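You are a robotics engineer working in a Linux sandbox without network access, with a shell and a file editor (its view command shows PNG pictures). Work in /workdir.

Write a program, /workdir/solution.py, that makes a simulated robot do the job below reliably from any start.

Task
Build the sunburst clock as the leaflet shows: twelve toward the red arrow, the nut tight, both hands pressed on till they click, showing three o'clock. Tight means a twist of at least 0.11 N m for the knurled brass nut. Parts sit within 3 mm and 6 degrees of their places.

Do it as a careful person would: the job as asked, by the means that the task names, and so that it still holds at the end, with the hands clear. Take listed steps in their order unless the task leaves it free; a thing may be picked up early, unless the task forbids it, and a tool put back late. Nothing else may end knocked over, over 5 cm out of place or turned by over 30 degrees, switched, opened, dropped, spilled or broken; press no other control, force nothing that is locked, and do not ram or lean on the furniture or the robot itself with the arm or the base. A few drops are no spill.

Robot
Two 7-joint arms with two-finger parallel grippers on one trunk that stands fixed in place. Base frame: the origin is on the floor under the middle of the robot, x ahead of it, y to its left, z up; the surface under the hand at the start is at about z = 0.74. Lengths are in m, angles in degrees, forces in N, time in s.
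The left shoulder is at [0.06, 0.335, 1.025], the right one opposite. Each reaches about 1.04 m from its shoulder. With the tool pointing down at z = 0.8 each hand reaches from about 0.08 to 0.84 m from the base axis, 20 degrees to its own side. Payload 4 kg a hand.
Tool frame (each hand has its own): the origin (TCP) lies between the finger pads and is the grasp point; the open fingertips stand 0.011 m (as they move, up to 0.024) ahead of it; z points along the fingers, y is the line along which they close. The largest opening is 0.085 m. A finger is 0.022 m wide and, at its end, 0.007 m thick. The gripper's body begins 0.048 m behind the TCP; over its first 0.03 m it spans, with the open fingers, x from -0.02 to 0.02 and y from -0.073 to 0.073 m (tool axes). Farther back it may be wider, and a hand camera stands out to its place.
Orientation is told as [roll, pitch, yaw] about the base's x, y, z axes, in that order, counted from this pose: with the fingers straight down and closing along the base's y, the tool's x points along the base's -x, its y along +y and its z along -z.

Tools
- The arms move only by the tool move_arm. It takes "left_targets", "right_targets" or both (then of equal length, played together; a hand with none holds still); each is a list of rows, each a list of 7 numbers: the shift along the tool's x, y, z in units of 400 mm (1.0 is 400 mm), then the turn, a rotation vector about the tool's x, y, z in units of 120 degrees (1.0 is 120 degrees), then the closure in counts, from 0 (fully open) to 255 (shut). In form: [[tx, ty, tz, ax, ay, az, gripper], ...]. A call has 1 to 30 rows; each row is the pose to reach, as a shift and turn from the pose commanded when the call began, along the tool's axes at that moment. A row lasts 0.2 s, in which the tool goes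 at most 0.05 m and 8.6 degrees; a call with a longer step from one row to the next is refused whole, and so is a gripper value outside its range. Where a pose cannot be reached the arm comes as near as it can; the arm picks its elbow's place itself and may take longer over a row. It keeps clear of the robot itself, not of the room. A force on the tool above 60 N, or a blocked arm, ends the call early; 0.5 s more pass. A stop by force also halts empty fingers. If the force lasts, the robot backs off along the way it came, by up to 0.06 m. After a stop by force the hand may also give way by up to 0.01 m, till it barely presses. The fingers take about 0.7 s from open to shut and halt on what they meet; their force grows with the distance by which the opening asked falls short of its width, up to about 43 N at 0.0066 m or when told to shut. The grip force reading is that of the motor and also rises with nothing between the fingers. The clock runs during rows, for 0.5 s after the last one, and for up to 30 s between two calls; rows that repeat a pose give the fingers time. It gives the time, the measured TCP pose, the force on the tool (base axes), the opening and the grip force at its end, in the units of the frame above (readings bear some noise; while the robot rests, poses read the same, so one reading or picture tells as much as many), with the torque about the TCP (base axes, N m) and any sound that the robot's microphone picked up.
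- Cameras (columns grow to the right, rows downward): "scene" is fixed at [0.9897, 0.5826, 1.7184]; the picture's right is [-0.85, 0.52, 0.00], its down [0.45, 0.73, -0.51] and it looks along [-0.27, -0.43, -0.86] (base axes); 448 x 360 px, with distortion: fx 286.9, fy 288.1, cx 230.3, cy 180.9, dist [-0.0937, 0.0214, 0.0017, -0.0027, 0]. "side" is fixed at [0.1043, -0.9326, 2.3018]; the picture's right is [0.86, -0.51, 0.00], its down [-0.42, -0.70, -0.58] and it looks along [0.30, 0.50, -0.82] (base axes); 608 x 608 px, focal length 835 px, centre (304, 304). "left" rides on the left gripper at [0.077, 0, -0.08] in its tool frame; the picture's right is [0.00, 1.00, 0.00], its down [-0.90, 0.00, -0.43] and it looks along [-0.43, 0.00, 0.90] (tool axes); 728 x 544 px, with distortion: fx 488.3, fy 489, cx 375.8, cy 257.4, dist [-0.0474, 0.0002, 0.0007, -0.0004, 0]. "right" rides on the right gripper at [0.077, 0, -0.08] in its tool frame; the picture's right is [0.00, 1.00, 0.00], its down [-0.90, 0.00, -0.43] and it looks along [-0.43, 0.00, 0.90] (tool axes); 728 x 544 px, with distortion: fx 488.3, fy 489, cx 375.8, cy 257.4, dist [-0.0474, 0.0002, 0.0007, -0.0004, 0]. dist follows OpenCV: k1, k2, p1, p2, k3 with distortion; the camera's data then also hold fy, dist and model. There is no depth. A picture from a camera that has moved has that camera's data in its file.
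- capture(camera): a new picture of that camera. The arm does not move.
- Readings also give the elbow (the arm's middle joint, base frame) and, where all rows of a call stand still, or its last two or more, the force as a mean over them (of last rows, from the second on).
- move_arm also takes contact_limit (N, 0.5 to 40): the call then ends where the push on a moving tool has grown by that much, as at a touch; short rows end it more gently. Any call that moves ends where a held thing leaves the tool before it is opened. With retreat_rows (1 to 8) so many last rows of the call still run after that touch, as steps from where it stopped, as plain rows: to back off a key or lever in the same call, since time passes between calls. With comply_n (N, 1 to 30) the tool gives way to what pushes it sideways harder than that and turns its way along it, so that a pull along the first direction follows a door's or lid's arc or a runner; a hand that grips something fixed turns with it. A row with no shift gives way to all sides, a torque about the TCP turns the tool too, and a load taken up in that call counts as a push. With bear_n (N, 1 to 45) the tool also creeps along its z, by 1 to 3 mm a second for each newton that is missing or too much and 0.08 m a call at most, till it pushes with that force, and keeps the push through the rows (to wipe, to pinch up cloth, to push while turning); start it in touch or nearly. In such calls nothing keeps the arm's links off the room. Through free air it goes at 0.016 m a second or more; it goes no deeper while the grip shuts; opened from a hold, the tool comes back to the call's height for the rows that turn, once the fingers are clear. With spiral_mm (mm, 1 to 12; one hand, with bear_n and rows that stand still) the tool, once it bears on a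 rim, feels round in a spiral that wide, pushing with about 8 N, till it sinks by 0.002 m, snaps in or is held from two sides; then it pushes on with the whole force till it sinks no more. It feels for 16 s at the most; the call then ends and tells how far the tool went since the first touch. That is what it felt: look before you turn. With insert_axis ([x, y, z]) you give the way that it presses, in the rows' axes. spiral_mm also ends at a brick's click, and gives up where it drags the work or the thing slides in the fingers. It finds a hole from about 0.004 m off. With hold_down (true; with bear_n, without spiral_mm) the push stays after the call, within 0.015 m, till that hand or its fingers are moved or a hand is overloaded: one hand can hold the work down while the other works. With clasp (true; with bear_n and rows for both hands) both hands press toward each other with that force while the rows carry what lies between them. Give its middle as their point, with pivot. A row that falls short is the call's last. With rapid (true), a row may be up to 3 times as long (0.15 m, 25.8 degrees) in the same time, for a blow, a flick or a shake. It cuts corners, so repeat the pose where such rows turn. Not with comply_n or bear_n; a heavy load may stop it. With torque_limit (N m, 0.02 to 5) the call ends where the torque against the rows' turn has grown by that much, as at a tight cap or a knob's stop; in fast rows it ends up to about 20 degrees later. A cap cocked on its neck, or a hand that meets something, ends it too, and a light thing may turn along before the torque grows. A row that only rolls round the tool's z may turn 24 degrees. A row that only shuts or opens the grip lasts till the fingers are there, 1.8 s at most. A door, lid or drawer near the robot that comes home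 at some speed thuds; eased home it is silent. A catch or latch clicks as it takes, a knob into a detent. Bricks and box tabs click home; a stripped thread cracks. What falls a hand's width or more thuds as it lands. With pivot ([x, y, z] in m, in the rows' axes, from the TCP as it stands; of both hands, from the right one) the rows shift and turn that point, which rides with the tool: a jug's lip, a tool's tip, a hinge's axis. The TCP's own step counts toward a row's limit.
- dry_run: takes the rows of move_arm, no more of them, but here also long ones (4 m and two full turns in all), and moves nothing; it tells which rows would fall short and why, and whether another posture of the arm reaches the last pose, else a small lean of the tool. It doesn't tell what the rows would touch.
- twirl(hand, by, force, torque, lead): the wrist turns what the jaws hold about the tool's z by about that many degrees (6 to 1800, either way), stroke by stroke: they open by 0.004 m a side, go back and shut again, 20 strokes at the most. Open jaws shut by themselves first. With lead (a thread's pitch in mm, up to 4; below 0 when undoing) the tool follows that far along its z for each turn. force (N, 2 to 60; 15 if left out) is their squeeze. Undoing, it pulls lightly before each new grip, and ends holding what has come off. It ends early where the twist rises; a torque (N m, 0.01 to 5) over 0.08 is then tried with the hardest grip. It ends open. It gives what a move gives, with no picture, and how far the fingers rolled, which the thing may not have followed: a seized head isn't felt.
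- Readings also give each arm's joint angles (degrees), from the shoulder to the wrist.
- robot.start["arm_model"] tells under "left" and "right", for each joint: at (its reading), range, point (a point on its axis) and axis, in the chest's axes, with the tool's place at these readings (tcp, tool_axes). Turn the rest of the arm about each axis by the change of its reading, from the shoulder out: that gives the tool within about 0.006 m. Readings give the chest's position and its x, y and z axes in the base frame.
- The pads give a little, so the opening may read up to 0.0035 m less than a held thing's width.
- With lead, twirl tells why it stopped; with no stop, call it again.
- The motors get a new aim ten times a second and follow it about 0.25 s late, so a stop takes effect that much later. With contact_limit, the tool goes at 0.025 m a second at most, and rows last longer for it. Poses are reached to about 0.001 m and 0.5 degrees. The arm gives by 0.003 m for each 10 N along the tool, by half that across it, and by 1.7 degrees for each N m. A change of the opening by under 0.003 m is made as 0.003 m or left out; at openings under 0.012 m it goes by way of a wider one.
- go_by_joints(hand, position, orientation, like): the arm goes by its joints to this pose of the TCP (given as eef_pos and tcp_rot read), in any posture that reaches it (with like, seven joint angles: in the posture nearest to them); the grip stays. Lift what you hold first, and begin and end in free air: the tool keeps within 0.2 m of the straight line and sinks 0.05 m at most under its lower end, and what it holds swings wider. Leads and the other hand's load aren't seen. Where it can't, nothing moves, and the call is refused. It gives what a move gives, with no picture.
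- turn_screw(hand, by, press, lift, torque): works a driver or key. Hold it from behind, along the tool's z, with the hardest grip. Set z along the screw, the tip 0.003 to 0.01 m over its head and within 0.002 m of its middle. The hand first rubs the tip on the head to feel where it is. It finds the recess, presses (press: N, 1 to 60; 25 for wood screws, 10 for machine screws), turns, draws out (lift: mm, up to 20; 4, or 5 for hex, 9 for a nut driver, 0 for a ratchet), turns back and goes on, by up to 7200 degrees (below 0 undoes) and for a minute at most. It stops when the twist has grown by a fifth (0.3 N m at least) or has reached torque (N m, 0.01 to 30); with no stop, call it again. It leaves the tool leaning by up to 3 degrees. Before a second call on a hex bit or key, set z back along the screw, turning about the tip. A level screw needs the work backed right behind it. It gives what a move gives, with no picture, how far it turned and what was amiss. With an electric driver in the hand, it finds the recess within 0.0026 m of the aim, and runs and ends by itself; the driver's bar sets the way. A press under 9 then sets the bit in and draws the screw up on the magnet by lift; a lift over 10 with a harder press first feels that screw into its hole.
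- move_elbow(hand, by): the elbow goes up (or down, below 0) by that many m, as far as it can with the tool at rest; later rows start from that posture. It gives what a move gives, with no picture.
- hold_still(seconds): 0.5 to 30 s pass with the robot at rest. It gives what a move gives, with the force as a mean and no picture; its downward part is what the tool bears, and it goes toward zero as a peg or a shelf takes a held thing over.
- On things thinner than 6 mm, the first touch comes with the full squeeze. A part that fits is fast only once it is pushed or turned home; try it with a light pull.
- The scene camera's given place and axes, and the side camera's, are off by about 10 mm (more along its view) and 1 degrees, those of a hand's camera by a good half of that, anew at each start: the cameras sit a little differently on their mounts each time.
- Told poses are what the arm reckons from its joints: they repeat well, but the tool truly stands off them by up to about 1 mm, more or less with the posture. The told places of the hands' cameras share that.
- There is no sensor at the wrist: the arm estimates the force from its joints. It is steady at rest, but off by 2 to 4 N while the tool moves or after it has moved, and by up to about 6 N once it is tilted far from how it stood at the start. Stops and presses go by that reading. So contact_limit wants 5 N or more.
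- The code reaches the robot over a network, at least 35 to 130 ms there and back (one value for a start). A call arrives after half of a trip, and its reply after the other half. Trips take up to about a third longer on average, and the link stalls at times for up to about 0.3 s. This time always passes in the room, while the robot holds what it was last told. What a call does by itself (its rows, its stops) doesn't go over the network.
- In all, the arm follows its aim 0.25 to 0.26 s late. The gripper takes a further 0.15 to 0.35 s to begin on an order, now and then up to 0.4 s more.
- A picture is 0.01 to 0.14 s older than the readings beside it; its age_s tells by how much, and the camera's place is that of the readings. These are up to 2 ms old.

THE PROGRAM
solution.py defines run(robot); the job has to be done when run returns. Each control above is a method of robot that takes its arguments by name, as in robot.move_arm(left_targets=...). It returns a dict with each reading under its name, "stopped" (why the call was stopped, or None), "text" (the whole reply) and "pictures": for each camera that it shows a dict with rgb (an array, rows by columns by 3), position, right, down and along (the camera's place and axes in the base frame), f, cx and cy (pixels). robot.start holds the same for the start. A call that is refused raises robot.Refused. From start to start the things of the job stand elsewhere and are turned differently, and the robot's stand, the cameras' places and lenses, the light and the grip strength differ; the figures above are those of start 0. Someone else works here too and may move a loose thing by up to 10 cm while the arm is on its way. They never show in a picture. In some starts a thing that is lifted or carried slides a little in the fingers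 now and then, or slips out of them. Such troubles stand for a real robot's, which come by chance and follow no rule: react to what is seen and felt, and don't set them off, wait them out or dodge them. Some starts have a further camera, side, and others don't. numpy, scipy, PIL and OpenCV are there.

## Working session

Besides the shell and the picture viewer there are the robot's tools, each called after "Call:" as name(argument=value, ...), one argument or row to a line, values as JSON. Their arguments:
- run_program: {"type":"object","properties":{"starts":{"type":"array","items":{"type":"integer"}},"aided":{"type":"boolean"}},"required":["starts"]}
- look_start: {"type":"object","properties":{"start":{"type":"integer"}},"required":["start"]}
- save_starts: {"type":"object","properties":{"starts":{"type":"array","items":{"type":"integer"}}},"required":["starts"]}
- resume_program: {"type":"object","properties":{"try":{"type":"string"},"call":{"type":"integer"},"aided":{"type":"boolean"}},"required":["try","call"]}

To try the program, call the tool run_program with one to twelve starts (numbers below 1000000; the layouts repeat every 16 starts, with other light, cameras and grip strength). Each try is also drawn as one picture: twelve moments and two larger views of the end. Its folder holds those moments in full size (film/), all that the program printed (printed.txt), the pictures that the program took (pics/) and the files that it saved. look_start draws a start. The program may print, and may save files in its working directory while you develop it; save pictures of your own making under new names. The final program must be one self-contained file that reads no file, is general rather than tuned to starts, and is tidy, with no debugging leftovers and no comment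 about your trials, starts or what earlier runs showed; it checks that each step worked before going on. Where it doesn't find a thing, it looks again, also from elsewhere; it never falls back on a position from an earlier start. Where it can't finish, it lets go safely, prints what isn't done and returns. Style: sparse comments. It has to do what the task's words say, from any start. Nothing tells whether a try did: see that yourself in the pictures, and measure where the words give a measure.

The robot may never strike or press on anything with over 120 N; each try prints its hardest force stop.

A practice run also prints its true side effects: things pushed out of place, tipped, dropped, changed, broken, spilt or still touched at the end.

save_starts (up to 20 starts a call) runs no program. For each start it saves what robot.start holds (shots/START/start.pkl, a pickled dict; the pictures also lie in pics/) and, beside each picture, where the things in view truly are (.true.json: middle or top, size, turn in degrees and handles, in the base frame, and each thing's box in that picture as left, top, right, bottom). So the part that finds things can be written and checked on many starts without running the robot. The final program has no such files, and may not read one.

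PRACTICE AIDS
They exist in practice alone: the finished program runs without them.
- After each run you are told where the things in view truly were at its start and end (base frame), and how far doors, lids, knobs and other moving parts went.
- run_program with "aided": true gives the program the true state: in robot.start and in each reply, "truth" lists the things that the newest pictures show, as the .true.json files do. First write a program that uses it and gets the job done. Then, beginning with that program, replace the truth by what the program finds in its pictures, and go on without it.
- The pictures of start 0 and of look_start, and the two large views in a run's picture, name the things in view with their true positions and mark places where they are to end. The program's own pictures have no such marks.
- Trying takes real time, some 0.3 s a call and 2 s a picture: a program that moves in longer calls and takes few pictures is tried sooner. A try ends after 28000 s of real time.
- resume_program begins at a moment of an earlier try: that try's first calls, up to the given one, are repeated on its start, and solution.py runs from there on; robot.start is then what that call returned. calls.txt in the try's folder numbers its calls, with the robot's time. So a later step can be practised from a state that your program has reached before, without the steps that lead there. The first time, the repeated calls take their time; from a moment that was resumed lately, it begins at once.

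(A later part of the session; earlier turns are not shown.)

```bash
cd /workdir && cat src/e_job.py
```

```text
# ---------------------------------------------------------------- handling

OVERVIEWS = (728, (420, 130), 480, 0), (610, (470, 260, 50), 380, -25), (830, (470, 260, 50), 400, 25)  # x, ys, distance, yaw
HUB_VIEWS = (300, 0, 25), (185, -140, 0), (260, -70, 10), (185, 0, 25), (260, 70, 10), (185, 140, 0)   # distance, turn, pitch


class Moved(Exception):
    """A part lies elsewhere than was planned for."""


class Plan:
    def __init__(self, cost=np.inf, thing=None, arm=None, grasp=None, opening=None, goal=None):
        self.cost, self.thing, self.arm, self.grasp, self.opening, self.goal = cost, thing, arm, grasp, opening, goal


class Worker(Bench):
    """Looks at things, takes them up and sets them down."""

    def __init__(self, robot):
        super().__init__()
        self.link = Link(robot)
        self.arms = [Arm(self.link, 'left'), Arm(self.link, 'right')]
        self.seen_by = None

    def use(self, arm):
        for other in self.arms:
            if other is not arm and not other.parked:
                self.travel(other, other.rest_pose)
                other.raise_elbow()
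                other.parked = True

    def travel(self, arm, goal, settle=0):
        """Up, across and down; a held part stays low, an empty hand clears everything."""
        start = arm.tool
        points = hand_points(arm.opening)
        level = self.table + 125
        if arm.held:
            points = np.vstack([points, place(arm.hold, arm.held.points())])
            level = min(start[2, 3], goal[2, 3])
        relief = self.relief(arm.held, ground=self.backdrop())
        for _ in range(30):
            up, over = [arm.reachable(raised(T, level - T[2, 3])) if T[2, 3] < level else T for T in (start, goal)]
            if relief.clearance(np.array([up, *arm.path(up, over, 8)]), points, 10).min() > 7:
                break
            level += 6
        if up is not start:
            arm.go(up, step=25)
        if over is not goal:
            arm.go(over)
        arm.go(goal, settle=settle)

    def look_at(self, arm, target, distance, yaw, pitch=25):
        self.use(arm)
        self.travel(arm, arm.aim(CAMERA + distance * SIGHT, target, yaw, pitch), settle=3)
        arm.grip(OPEN)
        return arm.look()

    def tour(self, stops):
        """The views from those of the stops that can be reached."""
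        views = []
        for stop in stops:
            with suppress(Trouble):
                views.append(self.look_at(*stop))
        return views

    def overview(self, x, ys, distance, yaw):
        return self.tour((arm, (x, y * arm.side, self.table), distance, yaw * arm.side) for arm in self.arms for y in ys)

    def prepare(self):
        """Finds the hub, sets the cameras right by it, and finds the parts."""
        views = []
        for places in OVERVIEWS:
            views += self.overview(*places)
            hubs = [found for view in views for found in view.search('hub', self.table + HUB_HEIGHT)]
            if hubs:
                break
        else:
            raise Trouble('the hub was not found')
        self.hub = Thing('hub', max(hubs, key=lambda found: found[0])[1])
        middle = at(self.hub.T)
        close = self.tour((arm, middle, distance, bearing(middle - arm.shoulder) + turn, pitch)
                          for arm in self.arms[::-1] for distance, turn, pitch in HUB_VIEWS)
        if len(close) < 9:
            raise Trouble('the hub could not be seen from enough sides')
        self.hub.T = calibrate(close, self.hub.T)
        self.table = self.hub.T[2, 3] - HUB_HEIGHT
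        self.survey(views)

    def survey(self, views=()):
        for k, places in enumerate(OVERVIEWS):
            if k or not views:
                views = [*views, *self.overview(*places)]
            self.take_stock(views)
            if not any(map(self.lacking, KIT)):
                break

    def inspect(self, arm=None):
        arm = arm or self.seen_by or self.arms[0]
        self.seen_by = None
        outward = bearing(at(self.hub.T) - arm.shoulder)
        missing = self.check_clock(self.look_at(arm, at(self.hub.T), 330, outward))
        if missing:
            missing &= self.check_clock(self.look_at(arm, at(self.hub.T), 330, outward + 40 * arm.side))
        for key in missing:
            del self.fitted[key]
        self.fast -= missing
        self.seen_by = arm

    def choose(self, thing, goals, extra, approach, relief=None, best=None):
        """The easiest way to take the thing to one of the goals, coming from the approach's side."""
        best = best or Plan()
        relief = relief or self.relief(thing)
        G, base = GRASPS[thing.kind]
        width = WIDTH[thing.kind]
        picks, puts = thing.T @ G, goals[:, None] @ G
        holding = hand_points(width, width + 9)
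        for arm in self.arms:
            cost = base + arm.strain(raised(picks, 20)) + extra[:, None]
            cost = cost + np.maximum(arm.strain(puts), arm.strain(moved(puts, approach)))
            used = cost.min(0) < best.cost
            room = np.zeros((2, len(G)))
            for k, (gap, fine) in enumerate(((18, 0), (9, 2))):
                room[k, used] = fine + relief.crowding(picks[used], hand_points(width, width + gap))
            cost += room.min(0)
            order = np.argsort(cost, None)
            for first in range(0, len(order), 150):
                i, j = np.unravel_index(order[first:first + 150], cost.shape)
                if not cost[i[0], j[0]] < best.cost:
                    break
                total = cost[i, j] + np.maximum(*[relief.crowding(moved(puts[i, j], share * np.array(approach)), holding)
                                                  for share in (0, 0.8)])
                k = total.argmin()
                if total[k] < best.cost:
                    best = Plan(total[k], thing, arm, G[j[k]], width + (18, 9)[room[:, j[k]].argmin()], goals[i[k]])
        return best

    def free_places(self, thing):
        """Poses for a thing on the bare table outside the sunburst, with a cost for far or cramped ones."""
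        free = np.uint8(self.bare & (self.relief(thing).z < self.table + 0.5))
        cv2.circle(free, [int(v) for v in (at(self.hub.T)[:2] - Relief.CORNER)[::-1]], 165, 0, -1)
        room = cv2.distanceTransform(free, cv2.DIST_L2, 5)[::15, ::15]
        size = norm(thing.points()[:, :2], axis=1).max()
        spots = np.argwhere(room > size + 8) * 15 + Relief.CORNER
        if not len(spots):
            raise Trouble('there is no room to set a part down')
        remote = np.min([norm(spots - arm.shoulder[:2], axis=1) for arm in self.arms], 0)
        cost = (sum(norm(spots - at(T)[:2], axis=1) for T in (thing.T, self.hub.T)) / 30 + np.maximum(remote - 700, 0) / 8
                + np.maximum(size + 40 - room[room > size + 8], 0) / 3)
        chosen = []
        for k in np.argsort(cost):
            if len(chosen) < 24 and all(norm(spots[k] - spots[chosen], axis=1) > 50):
                chosen.append(k)
        return pose(*spots[chosen].T, self.table + 6.7 * (thing.kind in HALF), yaw_of(thing.T)), cost[chosen]

    def reach_for(self, plan):
        """Brings the open fingers round a part; a loose one gets a last look first."""
        thing, arm = plan.thing, plan.arm
        self.use(arm)
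        arm.raise_elbow()
        planned = thing.T @ plan.grasp
        self.travel(arm, arm.reachable(raised(planned, 75)), settle=3)
        if thing in self.loose:
            arm.grip(max(plan.opening, 50))
            if not (self.find_again(arm.look(), thing, 25)
                    or self.find_again(self.look_at(arm, at(thing.T), 280, heading(planned)), thing, 115)):
                self.ghosts.append(thing)
                raise Trouble(f'a part is not where it was ({NAMES[thing.kind]})')
        T = thing.T @ plan.grasp
        if norm(at(T) - at(planned)) > 6 or abs(wrap(heading(T) - heading(planned))) > 12:
            raise Moved()
        arm.grip(plan.opening)
        self.lower(arm, T)
        return T

    def lower(self, arm, T):
        if norm((at(arm.tool) - at(T))[:2]) > 10:
            self.travel(arm, arm.reachable(raised(T, 75)))
        arm.go(arm.reachable(raised(T, 28), 5))
        for height in (8, 0):
            arm.move(raised(T, height), step=5, contact_limit=8)
            if arm.tool[2, 3] > T[2, 3] + height + 2.5:
                raise Trouble('the fingers met something on the way down')

    def take(self, plan):
        thing, arm = plan.thing, plan.arm
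        T = self.reach_for(plan)
        arm.grip(0)
        if abs(arm.opening - WIDTH[thing.kind]) > 2.5:
            raise Trouble(f'the grip missed ({NAMES[thing.kind]})')
        arm.held = thing
        arm.hold = moved(inv(plan.grasp), at(inv(arm.tool) @ T) * (1, 0, 1))
        if thing in self.loose:
            self.loose.remove(thing)

    def carry(self, arm, goal):
        """Takes the held part to a pose in free air, and sees how it lies in the fingers there."""
        self.travel(arm, arm.reachable(goal @ inv(arm.hold), 5), settle=3)
        if arm.held.kind != 'bezel':  # the ring centres itself between the pads
            hold = self.find_held(arm.look(), arm.held.kind, arm.hold)
            if hold is None:
                raise Trouble(f'a part slid in the fingers ({NAMES[arm.held.kind]})')
            arm.hold = hold

    def let_go(self, arm):
        thing, arm.held = arm.held, None
        thing.T = arm.tool @ arm.hold
        arm.grip(WIDTH[thing.kind] + 9)
        arm.rise(30)
        return thing

    def put_aside(self, thing, key, onward):
        """Moves a part that is meant for the key's place to where onward(thing) costs the least."""
        start, relief, plan = thing.T, self.relief(thing), Plan()
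        turn = wrap(yaw_of(self.home(key)) - yaw_of(start))
        for spot, cost in zip(*self.free_places(thing)):
            for T in spot @ pose(yaw=[turn, turn / 2, 0] if thing.kind in (*HALF, *HANDS) else [0]):
                cost_there = cost + 30 * (norm(at(T) - at(start)) < 40 and abs(wrap(yaw_of(T) - yaw_of(start))) < 20)
                way = self.choose(thing, T[None], np.array([cost_there]), (0, 0, 15), relief)
                if way.cost < plan.cost:
                    thing.T = T
                    way.cost += min(onward(thing), 80)
                    thing.T = start
                    plan = min(plan, way, key=lambda plan: plan.cost)
        if not plan.arm:
            self.ghosts.append(thing)
            raise Trouble(f'a part is out of reach ({NAMES[thing.kind]})')
        self.take(plan)
        self.carry(plan.arm, raised(plan.goal, 12))
        plan.arm.move(raised(plan.goal, -1.5) @ inv(plan.arm.hold), step=4, contact_limit=6)
        self.loose.append(self.let_go(plan.arm))

    def shove(self, arm, lane, start, end, height):
        """Runs the shut fingertips along the x of a pose, at that height over the table."""
        way = [(start, 0, 90), (start, 0, height), (end, 0, height), (start, 0, height + 15), (start, 0, 90)]
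        over, low, pushed, *back = [arm.aim(np.array([0, 0, tip_z(0)]), point, yaw_of(lane))
                                    for point in place(lane, np.subtract(way, (0, 0, lane[2, 3] - self.table)))]
        self.travel(arm, over)
        arm.grip(0)
        for T in (low, pushed):
            arm.move(T, step=5, contact_limit=12)
        for T in back:
            arm.go(T, step=15)

    def put_away(self, arm):
        """Lays the held part on a free place, however it may hang in the fingers."""
        thing = arm.held
        poses, cost = self.free_places(thing)
        T = arm.reachable(poses[np.argmin(cost + arm.strain(poses @ inv(arm.hold)))] @ inv(arm.hold))
        slant = np.array([0, 0, 60]) + 50 * thing.T[:3, 0] * (thing.kind in HALF)  # so that a drooping cap needn't slide
        arm.rise(max(self.table + 140 - arm.tool[2, 3], 5))
        arm.go(arm.reachable(moved(T, slant + (0, 0, self.table + 80 - T[2, 3]))))
        arm.go(arm.reachable(moved(T, slant)))
        for _ in range(2):
            arm.move(T, step=5, contact_limit=7)
        self.let_go(arm)

    def free_hands(self):
        for arm in self.arms:
            if arm.held and arm.held not in self.fitted.values():
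                with suppress(Trouble):
                    self.put_away(arm)
            if arm.held or arm.tool[2, 3] < self.table + 125:
                arm.held = None
                arm.ease_off()
                arm.grip(np.clip(arm.opening + 9, 20, OPEN))
                arm.rise(45)


# ---------------------------------------------------------------- the job

TORQUE = 0.15  # N m; the margin over 0.11 covers the error of the arm's reading
PIN_GAP = 7.5  # between the fingertips that press a hand
STANDOFF = 6   # of a ray from its hole, as it comes down
LANE = 179     # from the shaft to the leaflet's foot, for a long ray to get by


class Job(Worker):
    """Each step does one piece of work per call, and tells when nothing is left for it to do."""

    def __init__(self, robot):
        super().__init__(robot)
        self.pushed = []   # a ray that still seems to stand out after a push hangs differently in its hole
        self.thread = 6.3  # turns that are sure to bring the nut down

    def make_room(self):
        rays = [Thing(kind, self.home(hole)) for hole, kind in RAY_FOR.items() if hole not in self.fitted]
        near = self.beneath(rays, 14)
        for thing in self.loose:
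            if thing.kind in SEAT and rays:
                if thing in near or self.plan_part(thing).cost < 30 < self.plan_part(thing, rays).cost:
                    self.put_aside(thing, thing.kind, lambda part: self.plan_part(part, rays).cost)
                    return False
        return True

    def clear_lane(self):
        """Where the leaflet stands in the far ray's way, it is eased back a little and the hub yields the rest."""
        lane = max((self.hub.T @ pose(yaw=hole) for hole in HOLES['long']), key=lambda T: T[0, 0])
        arm = min(self.arms, key=lambda arm: norm(at(lane) - arm.shoulder))

        def measure():
            self.note_bare(self.look_at(arm, at(lane @ pose(110, 0, -HUB_HEIGHT)), 300, yaw_of(lane)))
            return self.bare_length(lane)

        if self.bare_length(lane) < LANE and 100 < (gap := measure()) < LANE:
            self.shove(arm, lane, max(gap - 15, 98), min(gap + 42, LANE) + 3, 12)
            if gap + 20 < (gap := measure()) < LANE - 2:
                self.shove(arm, lane, 100, 84 - (LANE - gap), 24)
            self.inspect(arm)

    def add_rays(self, kind):
        for hole in HOLES[kind]:
            if hole in self.fitted and (hole not in self.fast or self.misfit(hole)[0, 3] > 1 + 2 * self.pushed.count(hole)):
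                self.push_home(hole)
                return False
        plans = {hole: self.plan_ray(self.lying(kind), hole) for hole in HOLES[kind] if hole not in self.fitted}
        possible = [hole for hole in plans if plans[hole].arm]
        if possible:
            hole = max(possible, key=lambda hole: plans[hole].cost)
            self.insert(plans[hole], hole)
        elif plans and not self.lying(kind):
            raise Trouble(f'a part was not found ({NAMES[kind]})')
        elif plans and self.make_room():
            in_way = self.beneath([Thing(kind, self.home(hole)) for hole in plans], 4)
            nearest = min(in_way or self.lying(kind), key=lambda ray: norm(at(ray.T) - at(self.hub.T)))
            hole = next(hole for hole in HOLES[nearest.kind] if hole not in self.fitted)
            self.put_aside(nearest, hole, lambda ray: self.plan_ray([ray], hole).cost)
        return not plans

    def plan_ray(self, rays, hole):
        home = self.home(hole)
        roll, short = grid(range(-45, 46, 5), (0, 6, 11))
        out = home[:3, 0] * (HOLE_DEPTH + STANDOFF)
        best, way = Plan(), np.array([home, moved(home, out)])
        in_way = {*self.beneath([Thing(RAY_FOR[hole], home)], 4)}
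        for ray in sorted(rays, key=lambda t: norm(at(t.T) - at(home))):
            if in_way <= {ray} and self.relief(ray, self.hub).clearance(way, ray.points(), 2).min() > 0.5:
                # Rays that the sunburst will stand over go first.
                delay = min(norm(place(ray.T, ray.points()) - at(self.hub.T), axis=1).min(), 230) / 12
                best = self.choose(ray, home @ pose(short, roll=roll), delay + np.minimum(short, 1) * 5 + short / 2, out, best=best)
        return best

    def insert(self, plan, hole):
        arm = plan.arm
        in_hole = inv(self.home(hole)) @ plan.goal
        if self.seen_by is not arm:
            self.inspect(arm)
        self.take(plan)
        goal = self.home(hole) @ in_hole
        depth = HOLE_DEPTH - in_hole[0, 3]

        def tool_at(deep):
            return goal @ pose(depth - deep) @ inv(arm.hold)

        def push(deep):
            arm.move(tool_at(deep), step=3, settle=2)
            return arm.read('contact_force') @ goal[:3, 0]

        self.carry(arm, raised(goal @ pose(depth + STANDOFF), 14))
        arm.move(tool_at(-STANDOFF), step=5, contact_limit=8)
        if norm(at(arm.tool) - at(tool_at(-STANDOFF))) > 3:
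            raise Trouble('a ray met something in front of its hole')
        free = push(-1)
        if all(push(deep) - free > 3.5 for deep in (7, 13)):
            arm.move(tool_at(-STANDOFF), step=5)
            raise Trouble('a ray missed its hole')
        self.fitted[hole] = arm.held
        arm.move(tool_at(depth + 3), step=4, settle=1)
        if depth > HOLE_DEPTH - 1:
            self.fast.add(hole)
        self.let_go(arm)
        self.inspect(arm)
        self.expect(hole)

    def expect(self, key):
        if key not in self.fitted:
            raise Trouble(f'a part did not stay in its place ({NAMES[RAY_FOR.get(key, key)]})')

    def push_home(self, hole):
        out = max(self.misfit(hole)[0, 3] + 1.5, 0)
        inward = -self.home(hole)[:3, 0]
        ray = Thing(RAY_FOR[hole], self.home(hole) @ pose(out))
        plan = self.choose(ray, self.home(hole)[None], np.zeros(1), (0, 0, 0), self.relief(self.fitted[hole]))
        if not plan.arm:
            raise Trouble('a ray cannot be pushed home')
        self.fitted[hole] = ray
        self.take(plan)
        plan.arm.move(moved(plan.arm.tool, (out + 3.5) * inward), step=3, settle=1)
        self.fast.add(hole)
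        self.pushed.append(hole)
        self.let_go(plan.arm)
        self.inspect(plan.arm)

    def plan_part(self, thing, more=()):
        turns = np.zeros(1) if thing.kind in HANDS else np.arange(-180, 180, 15)  # a hand may snap fast at once
        extra = np.minimum(np.abs(turns), 1) * 2 + np.abs(turns) / 90 if thing.kind in POINTS_TO else 0 * turns
        relief = self.relief(thing, more=more)
        above = 20 if thing.kind == 'bezel' else PIN_TOP + 4 - LOOSE[thing.kind]
        return self.choose(thing, self.home(thing.kind) @ pose(yaw=turns), extra, (0, 0, above), relief)

    def put_on(self, kind):
        if not self.lying(kind):
            raise Trouble(f'a part was not found ({NAMES[kind]})')
        thing = self.lying(kind)[0]
        plan = self.plan_part(thing)
        if plan.cost > 40:
            self.put_aside(thing, kind, lambda part: self.plan_part(part).cost)
            return
        arm = plan.arm
        turn = inv(self.home(kind)) @ plan.goal
        if self.seen_by is not arm:
            self.inspect(arm)
        self.take(plan)
        self.seat(arm, self.home(kind) @ turn)

    def seat(self, arm, goal):
        kind = arm.held.kind
        above = 12 if kind == 'bezel' else PIN_TOP + 2 - LOOSE[kind]
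        self.carry(arm, raised(goal, above + 12))
        T = goal @ inv(arm.hold)
        for height in (8, 4, 0):  # each short descent takes out what the joints' friction left of the last
            arm.move(raised(T, above + height), step=5, settle=1)
        for width in (2, 2, 4, 4):
            arm.move(raised(T, -1.5), step=4, contact_limit=5)
            if self.clicked(kind) or arm.tool[2, 3] < T[2, 3] + 2:
                break
            arm.bear(9, 3, spiral_mm=width)
            T = moved(T, (at(arm.tool) - at(T)) * (1, 1, 0))
        else:
            raise Trouble(f'a part did not go on ({NAMES[kind]})')
        self.fitted[kind] = arm.held
        self.let_go(arm)
        self.inspect(arm)
        self.expect(kind)

    def turn(self, kind):
        """Grips a part on the shaft and turns it toward its place, as far as one grip allows."""
        thing, error = self.fitted[kind], -yaw_of(self.misfit(kind))
        shares = np.array([1, 1 / 2, 1 / 3, 1 / 4] if abs(error) > 30 else [1])
        thing.T = self.home(kind) @ pose(yaw=-error)
        plan = self.choose(thing, thing.T @ pose(yaw=error * shares), 3 / shares, (0, 0, 0))
        if not plan.arm:
            raise Trouble(f'a part cannot be turned ({NAMES[kind]})')
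        arm = plan.arm
        self.take(plan)
        twist = wrap(heading(arm.tool) - bearing(arm.to_wrist(arm.tool)))
        by = wrap(twist + yaw_of(plan.goal) - yaw_of(thing.T)) - twist
        parts = int(abs(by) / 200) + 1
        for _ in range(parts):
            steps = arm.arc(at(thing.T), by / parts, int(abs(by) / parts / 8) + 1)
            arm.play(steps + steps[-1:])
        self.let_go(arm)
        self.clicked(kind)
        self.inspect(arm)

    def add_dial(self):
        if 'dial' not in self.fitted:
            self.put_on('dial')
        elif abs(yaw_of(self.misfit('dial'))) > 2 and 'nut' not in self.fitted:
            self.turn('dial')
        else:
            return True

    def add_bezel(self):
        if 'bezel' not in self.fitted:
            self.put_on('bezel')
        elif norm(at(self.misfit('bezel'))) > 2.5:
            bezel = self.fitted['bezel']
            plan = self.plan_part(bezel)
            if not plan.arm:
                raise Trouble('the bezel cannot be set right')
            self.take(plan)
            del self.fitted['bezel']
            self.seat(plan.arm, plan.goal)
        else:
            return True

    def add_nut(self):
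        askew = abs(yaw_of(self.misfit('dial'))) > 4 and 'red' not in self.fitted
        if 'nut' not in self.fitted:
            self.put_on('nut')
        elif askew and 'nut' in self.fast:
            self.loosen()
        elif askew:
            self.turn('dial')
        elif 'nut' not in self.fast:
            self.screw()
        else:
            return True

    def plan_strokes(self, nut):
        """The most upright grip from which an arm can turn the nut, and how far a stroke goes."""
        for pitch, stroke in [(0, 276)] + [(p, s) for p in (3, 5, 8, 12, 16, 20, 25) for s in (96, 72)]:
            for arm in sorted(self.arms, key=lambda arm: norm(at(nut.T) - arm.shoulder)):
                turns = bearing(at(nut.T) - arm.shoulder) - yaw_of(nut.T) + np.array([0.5, 0, -0.5]) * stroke
                G = raised(boss_grasp('nut', turns, pitch), 1.5)  # clear of the dial, which would turn along
                if np.isfinite(arm.strain(nut.T @ G)).all():
                    return Plan(0, nut, arm, G[0], 38, nut.T), stroke
        raise Trouble('the nut is out of reach')

    def grip_nut(self):
        """Takes hold of the nut with the fingertips at the height of its seat; tells the arm and its stroke."""
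        nut = self.fitted['nut']
        nut.T = self.hub.T @ pose(z=SEAT['nut'])
        plan, stroke = self.plan_strokes(nut)
        if self.seen_by is not plan.arm:
            self.inspect(plan.arm)
        self.reach_for(plan)
        plan.arm.grip(0)
        if abs(plan.arm.opening - WIDTH['nut']) > 2.5:
            del self.fitted['nut']
            raise Trouble('the nut is not on the shaft')
        return plan.arm, stroke

    def screw(self):
        arm, stroke = self.grip_nut()
        for turns in (self.thread, 1.5, 1.5, 1.5):
            for _ in range(int(np.ceil(turns * 360 / stroke))):
                self.spin(arm, -stroke)
            self.twist(arm, -30, 0.4)  # the fingers slip before this
            if self.twist(arm, -30, TORQUE) and self.twist(arm, -30, TORQUE):
                self.fast.add('nut')
                break
        arm.rise(30)
        self.inspect(arm)

    def loosen(self):
        arm, _ = self.grip_nut()
        for _ in range(4):
            self.twist(arm, 30, 0.6)
        self.fast.discard('nut')
        self.thread = 0.7
        arm.rise(30)
        self.inspect(arm)

    def spin(self, arm, by):
        """One stroke with a light grip, which slips once the nut is down."""
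        start, steps = arm.tool, arm.arc(at(self.hub.T), by, 12)
        light, free = counts(WIDTH['nut'] - 4), counts(WIDTH['nut'] + 9)
        if stopped := arm.play([STILL, *steps, steps[-1], steps[-1], *steps[-2::-1], STILL], [light] * 14 + [free] * 13):
            arm.play([STILL], [free])
            if 'left the tool' not in stopped:
                raise Trouble('the nut could not be turned')
            arm.go(start)

    def twist(self, arm, by, torque):
        """One stroke with the hardest grip; tells whether the nut withstood that torque."""
        start = arm.tool
        arm.grip(0)
        stopped = arm.play(arm.arc(at(self.hub.T), by, 10), torque_limit=torque)
        arm.grip(WIDTH['nut'] + 9)
        arm.go(start)
        return bool(stopped)

    def clicked(self, kind):
        """Tells whether a hand is fast, going by the last sound that it made."""
        if self.link.sound and kind in HANDS:
            (self.fast.add if self.link.sound == 'snap' else self.fast.discard)(kind)
        self.link.sound = None
        return kind in self.fast

    def add_hand(self, kind):
        if kind not in self.fitted:
            self.put_on(kind)
        elif kind == 'red' and 'black' in self.fitted:
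            return True
        elif abs(yaw_of(self.misfit(kind))) > (5 if kind in self.fast else 2.5):
            self.turn(kind)
        elif not self.clicked(kind):
            self.press(kind)
        else:
            return True

    def press(self, kind):
        """Presses a hand home with the fingertips, one on each side of the pin."""
        turn, pitch = grid(range(0, 360, 15), (0, 3, 6, 9, 12, 16, 20, 25))
        G = fingers_at(8, turn, pitch, PIN_GAP, 9 * (pitch > 0))
        poses = self.home(kind) @ G
        # A loaded arm creeps outward, so the gap between the fingertips should run that way.
        costs = np.array([arm.strain(poses) + pitch / 2 + 2 * (arm is not self.seen_by)
                          + 3 * np.abs(sin(heading(poses) - bearing(arm.to_wrist(poses)))) for arm in self.arms])
        if np.isinf(costs.min()):
            raise Trouble('the shaft is out of reach')
        i, j = np.unravel_index(costs.argmin(), costs.shape)
        arm = self.arms[i]
        if self.seen_by is not arm:
            self.inspect(arm)
        T = self.home(kind) @ G[j]
        self.travel(arm, arm.reachable(raised(T, 40)))
        arm.grip(PIN_GAP)
        self.lower(arm, raised(T, 2))
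        for force in (26, 38):
            arm.bear(force, 10)
            if self.clicked(kind):
                break
        arm.ease_off()
        arm.grip(30)  # once they touch the pin, the fingers shut on it
        arm.rise(25)
        self.inspect(arm)
        if kind not in self.fast:
            raise Trouble(f'a hand did not click ({NAMES[kind]})')

    def work(self, step, *arguments):
        failures, upset = 0, False
        for _ in range(30):
            try:
                if upset:
                    self.free_hands()
                    self.inspect()
                    self.survey()
                    upset = False
                if step(*arguments):
                    return
            except Moved:
                pass
            except Trouble as trouble:
                failures, upset = failures + 1, True
                if failures > 7:
                    raise
                print('Trying again:', trouble)
        raise Trouble('a step made no headway')

    def build(self):
        self.prepare()
        self.work(self.make_room)
        with suppress(Trouble):
            self.clear_lane()
        self.free_hands()
        steps = [(self.add_rays, 'long'), (self.add_rays, 'short'), (self.add_dial,), (self.add_bezel,),
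                 (self.add_nut,), (self.add_hand, 'red'), (self.add_hand, 'black')]
        for step in steps * 2:  # the second round mends what the first has disturbed
            self.work(*step)

    def undone(self):
        faults = []
        for key in [*RAY_FOR, *SEAT]:
            name = NAMES[RAY_FOR.get(key, key)]
            if key not in self.fitted:
                faults.append(f'{name}: not in place')
            elif key not in self.fast and key not in ('dial', 'bezel'):
                faults.append(f'{name}: not home')
            elif key in POINTS_TO and abs(yaw_of(self.misfit(key))) > 6:
                faults.append(f'{name}: turned wrong')
        return list(dict.fromkeys(faults))


def run(robot):
    job = Job(robot)
    try:
        job.build()
    except Trouble as trouble:
        print('Stopped:', trouble)
    with suppress(Trouble):
        job.free_hands()
    with suppress(Trouble):
        job.use(None)
    faults = job.undone()
    print('Not done: ' + '; '.join(faults) if faults else 'The clock is built.')
```

```bash
cd /workdir && cat src/d_bench.py src/c_arm.py
```

```text
# ---------------------------------------------------------------- what is where

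KIT = {'long rest': 1, 'short rest': 1, 'dial': 1, 'bezel': 1, 'long': 4, 'short': 4, 'nut': 1, 'red': 1, 'black': 1}
DROOP = 3.3  # of a ray in its hole


def hanging(hole):
    """The pose of a fitted ray in the hub's frame."""
    return pose(yaw=hole) @ pose(HUB_RADIUS - HOLE_DEPTH / 2, 0, HOLE_Z, pitch=DROOP) @ pose(HALF[RAY_FOR[hole]] - HOLE_DEPTH / 2)


DRUM = lathe((72, -20), (72, 10))  # the hub with the bezel
SUNBURST = [(colour, place(hanging(hole), points)) for hole, kind in RAY_FOR.items() for colour, points in SHAPES[kind][:1]]
SPOKES = [('gold', *[np.vstack([place(pose(yaw=hole), rows((80, 140), ys, -14, 10)) for hole in HOLES['long']])
                     for ys in ((-3, 3), (-8.5, 8.5))])]
SLEEVE = [('white', ring(2.75, 31))]
CLOSE_UP = {**SHAPES, 'nut': [('shiny', SHAPES['nut'][0][1]), ('bore', ring(5, 8))]}


class Bench:
    def __init__(self):
        self.table = 740.0
        self.hub = None
        self.loose = []    # what lies about, the rays' rests included
        self.fitted = {}   # what sits on the hub: rays by the angle of their hole, other parts by kind
        self.fast = set()  # what has been pushed, screwed or pressed home
        self.ghosts = []   # what seemed to lie somewhere and was not there at a closer look
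        self.bare = np.zeros(Relief.SIZE, bool)

    def home(self, key):
        if key in SEAT:
            return self.hub.T @ pose(z=(SEAT if key in self.fast else LOOSE)[key], yaw=POINTS_TO.get(key, 0))
        return self.hub.T @ pose(yaw=key) @ pose(HUB_RADIUS - HOLE_DEPTH + HALF[RAY_FOR[key]], 0, HOLE_Z)

    def misfit(self, key):
        """A fitted part's pose, counted from its place."""
        return inv(self.home(key)) @ self.fitted[key].T

    def relief(self, *without, more=(), ground=0):
        things = [self.hub, *self.loose, *self.fitted.values(), *more]
        return Relief([t for t in things if t and t not in without], self.table + ground)

    def backdrop(self):
        """Heights of whatever stands behind the bare table, taken to slope back as the leaflet does."""
        x = np.arange(Relief.SIZE[0], dtype=np.float32)[:, None]
        foot = (x * self.bare).max(0)
        return np.clip(1.45 * (x - foot), 0, 265) * (foot > 400)

    def lying(self, kind):
        return [t for t in self.loose if t.kind == kind]

    def beneath(self, things, margin):
        """The loose parts over which these things would stand."""
        roof = Relief(things, 0)
        return [t for t in self.loose if t.kind in WIDTH and roof.clearance(np.eye(4), place(t.T, t.points()) * (1, 1, 0), margin) < 0]

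    def lacking(self, kind):
        return KIT[kind] - sum(t.kind == kind for t in [*self.loose, *self.fitted.values()])

    def in_slot(self, T):
        for rest in self.lying('long rest') + self.lying('short rest'):
            x, y, _ = at(inv(rest.T) @ T)
            if abs(x) < 20 and np.abs(np.subtract(SLOTS, y)).min() < 9 and abs(sin(yaw_of(T) - yaw_of(rest.T))) < 0.12:
                return True
        return False

    def covers(self, *without):
        """The known solids that could be mistaken for a part; a part may lie on the flat ones."""
        return [points for t in [self.hub, *self.fitted.values(), *self.loose] if t not in without and 'rest' not in t.kind
                for points in t.solids()[t.kind in ('hub', 'dial'):]]

    def sightings(self, views, kind, *without, area=WORK_AREA):
        """Poses of the unknown things of a kind that the views show, the surest first."""
        covers = self.covers(*without)
        if 'rest' in kind:
            covers += [t.solids()[0] for t in (self.hub, *self.lying('long rest'))]
        z = self.table + (REST_Z if kind in HALF else 0)
        found = [(score - norm(at(view.T) - at(T)) / 3000, view, T) for view in views
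                 for level in ((z, z + HUB_HEIGHT) if kind in ('dial', 'bezel') else (z,))
                 for score, T in view.search(kind, level, covers, area)]
        relief, poses = self.relief(*without), []
        for _, view, T in sorted(found, key=lambda f: -f[0]):
            T = self.lay(view, kind, T, relief, covers)
            if all(norm((at(T) - at(other))[:2]) > 12 for other in poses):
                poses.append(T)
        return poses

    def lay(self, view, kind, T, relief, covers):
        """Moves a pose along the line of sight to where the thing is borne."""
        if 'rest' in kind or kind in HALF and self.in_slot(T):
            return T
        sight = at(T) - at(view.T)
        heights = self.table + np.arange(70, -0.1, -0.5) + 6.7 * (kind in HALF)
        poses = moved(np.tile(T, (len(heights), 1, 1)), sight * (heights[:, None] - T[2, 3]) / sight[2])
        foot = rows((-15, 15), (0,), -6.7, 3) if kind in HALF else ring(40 if kind == 'bezel' else 0, 0, 12)
        T = poses[np.argmax(relief.clearance(poses, foot, 0) < 0.1)]
        perched = foot[0, 2] + T[2, 3] > self.table + 1
        return view.refine(SHAPES[kind], T, (5, 5, 8, 5, 0, 10) if perched and kind in HALF else FLAT, covers)

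    def take_stock(self, views):
        self.loose = []
        for kind in KIT:
            if self.lacking(kind):
                poses = [T for T in self.sightings(views, kind)
                         if all(ghost.kind != kind or norm(at(ghost.T) - at(T)) > 15 for ghost in self.ghosts)]
                self.loose += [Thing(kind, T) for T in poses[:self.lacking(kind)]]
        for view in views:
            self.note_bare(view)

    def note_bare(self, view):
        table = cv2.medianBlur(np.uint8(view.share('table') > 0.5), 21) & view.open_area()
        H = view.K @ (inv(view.T) @ pose(*Relief.CORNER, self.table))[:3, [1, 0, 3]]
        self.bare |= cv2.warpPerspective(table, H, Relief.SIZE[::-1], flags=cv2.WARP_INVERSE_MAP | cv2.INTER_NEAREST) > 0

    def bare_length(self, lane):
        """How far the bare table reaches along the x of a pose."""
        strip = np.array([rows((0, 200), (y,), 0, 1) for y in range(-8, 9, 4)])
        i, j = np.round(place(lane, strip)[..., :2] - Relief.CORNER).astype(int).T
        return max(np.flatnonzero(self.bare[i, j].mean(1) > 0.7), default=0)

    def find_again(self, view, thing, within):
        """Updates the pose of a loose thing and tells whether the view shows it."""
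        area = [(c - within - 70, c + within + 70) for c in at(thing.T)[:2]]
        near = [T for T in self.sightings([view], thing.kind, thing, area=area) if norm((at(T) - at(thing.T))[:2]) < within]
        if near:
            T = min(near, key=lambda T: norm(at(T) - at(thing.T))) if thing.kind in HALF else near[0]
            thing.T = pose(*at(T), yaw_of(thing.T)) if thing.kind in ('nut', 'bezel') else T
        return bool(near)

    def check_clock(self, view):
        """Sees where the hub stands and what sits on it, and tells which of the fitted parts the view lacks."""
        before = self.hub.T
        score, T = view.best(PATTERNS['rim'], before @ pose(*grid(*[np.arange(-100, 101, 2)] * 2)))
        if score < 0.3:
            raise Trouble('the hub is not where it was')
        turns = T @ pose(yaw=np.arange(-40, 40.1, 0.5))
        if 'dial' in self.fitted:  # it hides the arrow
            T = view.refine(SUNBURST, view.best(SPOKES, turns)[1], FLAT, [place(T, DRUM)])
            self.hub.T = view.refine(SHAPES['dial'][2:], T, (3, 3, 0, 0, 0, 0))
            if 'black' not in self.fitted:
                self.hub.T = view.refine(SLEEVE, self.hub.T, (1, 1, 0, 0, 0, 0), reach=1.5)
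        else:
            self.hub.T = view.refine(SHAPES['hub'], view.best(PATTERNS['hub'][1:], turns)[1], FLAT)
        for thing in self.fitted.values():
            thing.T = self.hub.T @ inv(before) @ thing.T
        missing = set()
        for key in [*RAY_FOR, 'dial', 'bezel', 'red', 'black']:
            sure = key in SEAT and key in self.fast or key == 'dial' and 'nut' in self.fitted
            T = self.see_ray(view, key) if key in RAY_FOR else self.see_part(view, key, sure)
            if T is not None:
                self.fitted[key] = Thing(RAY_FOR.get(key, key), T)
            elif key in self.fitted and not sure:
                missing.add(key)
        return missing

    def see_ray(self, view, hole):
        kind, drum = RAY_FOR[hole], [place(self.hub.T, DRUM)]
        score, T = view.best(FLANKS[kind], self.hub.T @ pose(yaw=np.arange(-2, 2.1, 0.5)) @ hanging(hole), drum)
        if score < 0.25:
            return None
        score, capped = view.best(ENDS[kind], T @ pose(np.arange(-5, 26.0)), drum)
        if score < 0.4:
            return self.fitted[hole].T if hole in self.fitted else None
        return view.refine([piece for piece in SHAPES[kind] if piece[0] != 'white'], capped, (2, 1, 0, 1, 0, 0), drum)

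    def see_part(self, view, kind, sure):
        if kind == 'bezel':
            score, T = view.best(PATTERNS[kind], self.home(kind) @ pose(*grid(*[np.arange(-6, 7)] * 2)))
            return view.refine(SHAPES[kind][:1], T, (3, 3, 0, 0, 0, 0)) if score > 0.4 else None
        above = [points for key, t in self.fitted.items() if SEAT.get(key, 0) > SEAT[kind] for points in t.solids()]
        poses = self.home(kind) @ pose(*grid((-1, 0, 1), (-1, 0, 1), 0, np.arange(0, 360, 2)))
        score, T = view.best(MOUNTED[kind][-1:] if sure else MOUNTED[kind], poses, above)
        return view.refine(SHAPES[kind], T, (1, 1, 0, 3, 0, 0), above, reach=2) if score > 0.45 else None

    def find_held(self, view, kind, hold):
        """The pose of a held part in the tool's frame; None if it has slid too far to go on with."""
        pieces = CLOSE_UP[kind]
        T = max((view.tool @ pose(x) @ hold for x in sorted(np.arange(-10, 10.1, 0.5), key=abs)),
                key=lambda T: np.mean(view.agreement(pieces, T)))
        grip = view.tool @ pose(z=tip_z(view.opening) - 5)
        T = view.refine(pieces, T, (2, 0.7, 0.7, 1.5, 0.5, 1.5), pivot=grip, reach=2)
        change = inv(view.tool @ hold) @ T
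        judge = max if view.camera.dazzled else min  # glare can swallow a white piece
        if judge(view.agreement(pieces, T)) > 0.4 and norm(at(change)) < 6 and tilt(change) < 4:
            slide = at(inv(view.tool) @ T) - at(hold)  # the pads fix the rest better than the picture does
            return moved(hold, slide * (1, 0, 0)) @ pose(yaw=yaw_of(change) * (kind in POINTS_TO))


# ---------------------------------------------------------------- the arms

STILL = np.zeros(6)


def counts(opening):
    return int(np.clip(255 * (1 - opening / OPEN), 0, 255))


class Link:
    """Passes calls on to the robot, keeps the newest readings and listens for a part that snaps on or pops off."""

    def __init__(self, robot):
        self.robot, self.reply, self.sound = robot, robot.start, None

    def call(self, name, **arguments):
        try:
            self.reply = getattr(self.robot, name)(**arguments)
        except self.robot.Refused as refusal:
            raise Trouble(f'{name} was refused: {refusal}')
        if heard := re.search(r'heard:.*(snap|pop)', self.reply['text']):
            self.sound = heard[1]
        return self.reply


class Arm:
    def __init__(self, link, name):
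        self.link, self.name = link, name
        self.side = 1 if name == 'left' else -1
        start = link.robot.start
        model = start['arm_model'][name]
        joints = 1000 * (np.array(model['point'] + [model['tcp']]) @ start['chest axes'] + start['chest position'])
        self.shoulder = joints[1]
        self.span = norm(joints[3] - joints[1]) + norm(joints[5] - joints[3])
        self.wrist = norm(joints[7] - joints[5])
        self.rest_pose = pose(400, 520 * self.side, 1020, 25 * self.side) @ DOWN
        self.camera = Camera()
        self.closure = 0
        self.held = self.hold = None
        self.parked = False

    def read(self, name):
        return np.array(self.link.reply[f'{self.name}_{name}'], float)

    @property
    def tool(self):
        roll, pitch, yaw = self.read('tcp_rot')
        return pose(*1000 * self.read('eef_pos'), yaw, 0, pitch) @ pose(roll=roll) @ pose(yaw=180) @ DOWN

    @property
    def opening(self):
        return 1000 * float(self.read('opening'))

    def to_wrist(self, T):
        return at(T) - self.wrist * T[..., :3, 2] - self.shoulder

    def strain(self, T):
        """How awkward tool poses are; infinite where they are out of reach."""
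        wrist = self.to_wrist(T)
        slack = self.span - norm(wrist, axis=-1)
        twist = np.abs(wrap(heading(T) - bearing(wrist)))
        cost = np.maximum(22 - slack, 0) / 8 + np.maximum(twist - 110, 0) / 25 + (tilt(T) / 14) ** 2
        return np.where((slack < 7) | (slack > 400) | (twist > 158), np.inf, cost)

    def reachable(self, T, slack=10):
        """The pose, leaned outward as far as it has to be."""
        for _ in range(60):
            wrist = self.to_wrist(T)
            if norm(wrist) < self.span - slack:
                break
            lean = turned(np.array([wrist[1], -wrist[0], 0]) / norm(wrist[:2]))
            T = moved(lean @ moved(T, -at(T)), at(T))
        return T

    def path(self, start, goal, step, turn=8.0):
        """Poses along a straight way; the tool turns the way that its last joint allows."""
        last_joint = -self.side * self.read('joint angles')[6]
        ends = []
        for T, twist in ((start, last_joint), (goal, 0)):
            near = bearing(self.to_wrist(T)) + twist
            yaw = near + wrap(heading(T) - near)
            ends.append(np.r_[at(T), yaw, rotvec(T @ inv(pose(yaw=yaw) @ DOWN))[:2]])
        way = ends[1] - ends[0]
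        n = int(max(norm(way[:3]) / step, norm(way[3:]) / turn)) + 1
        return np.array([turned((*s[4:], 0), s[:3]) @ pose(yaw=s[3]) @ DOWN
                         for s in np.linspace(ends[0], ends[1], n + 1)[1:]])

    def play(self, steps, closures=None, **options):
        """Plays steps (shift and turn in the tool's axes) and tells why they were stopped, if they were."""
        closures = closures or [self.closure] * len(steps)
        rows = [[*map(float, np.r_[step[:3] / 400, step[3:] / 120]), c] for step, c in zip(steps, closures)]
        stopped = self.link.call('move_arm', **{f'{self.name}_targets': rows}, **options)['stopped']
        self.closure, self.parked = closures[-1], False
        if self.held and self.opening < WIDTH[self.held.kind] - 5:
            lost, self.held = self.held, None
            raise Trouble(f'a part slipped from the fingers ({NAMES[lost.kind]})')
        return stopped

    def move(self, goal, step=45, settle=0, **options):
        """Goes straight to the goal and tells whether something stopped it."""
        for _ in range(12):
            start = self.tool
            path = self.path(start, goal, min(step, 30) if self.held else step)
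            steps = [np.r_[at(D), rotvec(D)] for D in inv(start) @ path[:20]]
            last = len(path) <= 20
            stopped = self.play(steps + steps[-1:] * (settle if last else 0), **options)
            if stopped or last:
                return bool(stopped)
        return True

    def arc(self, axis, by, n):
        """So many steps that turn the tool about an upright axis."""
        start = self.tool
        angles = np.linspace(0, by, n + 1)[1:]
        if tilt(start) < 1:
            return [np.array([0, 0, 0, 0, 0, -a]) for a in angles]
        way = inv(start) @ pose(*axis[:2], 0, angles) @ pose(*-axis[:2]) @ start
        return [np.r_[at(D), a * start[2, :3]] for a, D in zip(angles, way)]

    def go(self, goal, **options):
        """A move through free air, which has to arrive."""
        for _ in range(3):
            stopped = self.move(goal, **options)
            miss = inv(self.tool) @ goal
            if norm(at(miss)) < 3 and norm(rotvec(miss)) < 2:
                return
            if stopped and norm(self.read('contact_force')) > 15:
                break
        raise Trouble(f'the {self.name} arm did not get where it was sent')

    def rise(self, dz):
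        self.go(self.reachable(raised(self.tool, dz), 5), step=20)

    def grip(self, opening):
        if counts(opening) != self.closure:
            self.play([STILL], [counts(opening)])

    def bear(self, force, rows, **options):
        """Pushes straight down with that force."""
        down = [float(v) for v in -self.tool[2, :3]]
        self.play([STILL] * rows, bear_n=force, insert_axis=down, **options)

    def ease_off(self):
        """Takes back the push that stays after bearing, without lifting."""
        start = self.tool
        for _ in range(5):
            force = self.read('contact_force')[2]
            if force < 5 or self.tool[2, 3] > start[2, 3] + 1:
                break
            self.move(raised(self.tool, 0.55 * force), step=4, settle=1)

    def raise_elbow(self):
        if abs(self.read('joint angles')[2]) > 25:
            self.link.call('move_elbow', hand=self.name, by=0.2)

    def look(self):
        picture = self.link.robot.capture(camera=self.name)['pictures'][self.name]
        return View(picture, self.camera, self.tool, self.opening)

    def aim(self, point, target, yaw, pitch=0):
        """A pose in reach that brings a point of the tool's frame to the target."""
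        T = pose(yaw=yaw, pitch=-pitch) @ DOWN
        for _ in range(6):
            T = self.reachable(moved(T, target - place(T, point[None])[0]), 15)
        return T
```

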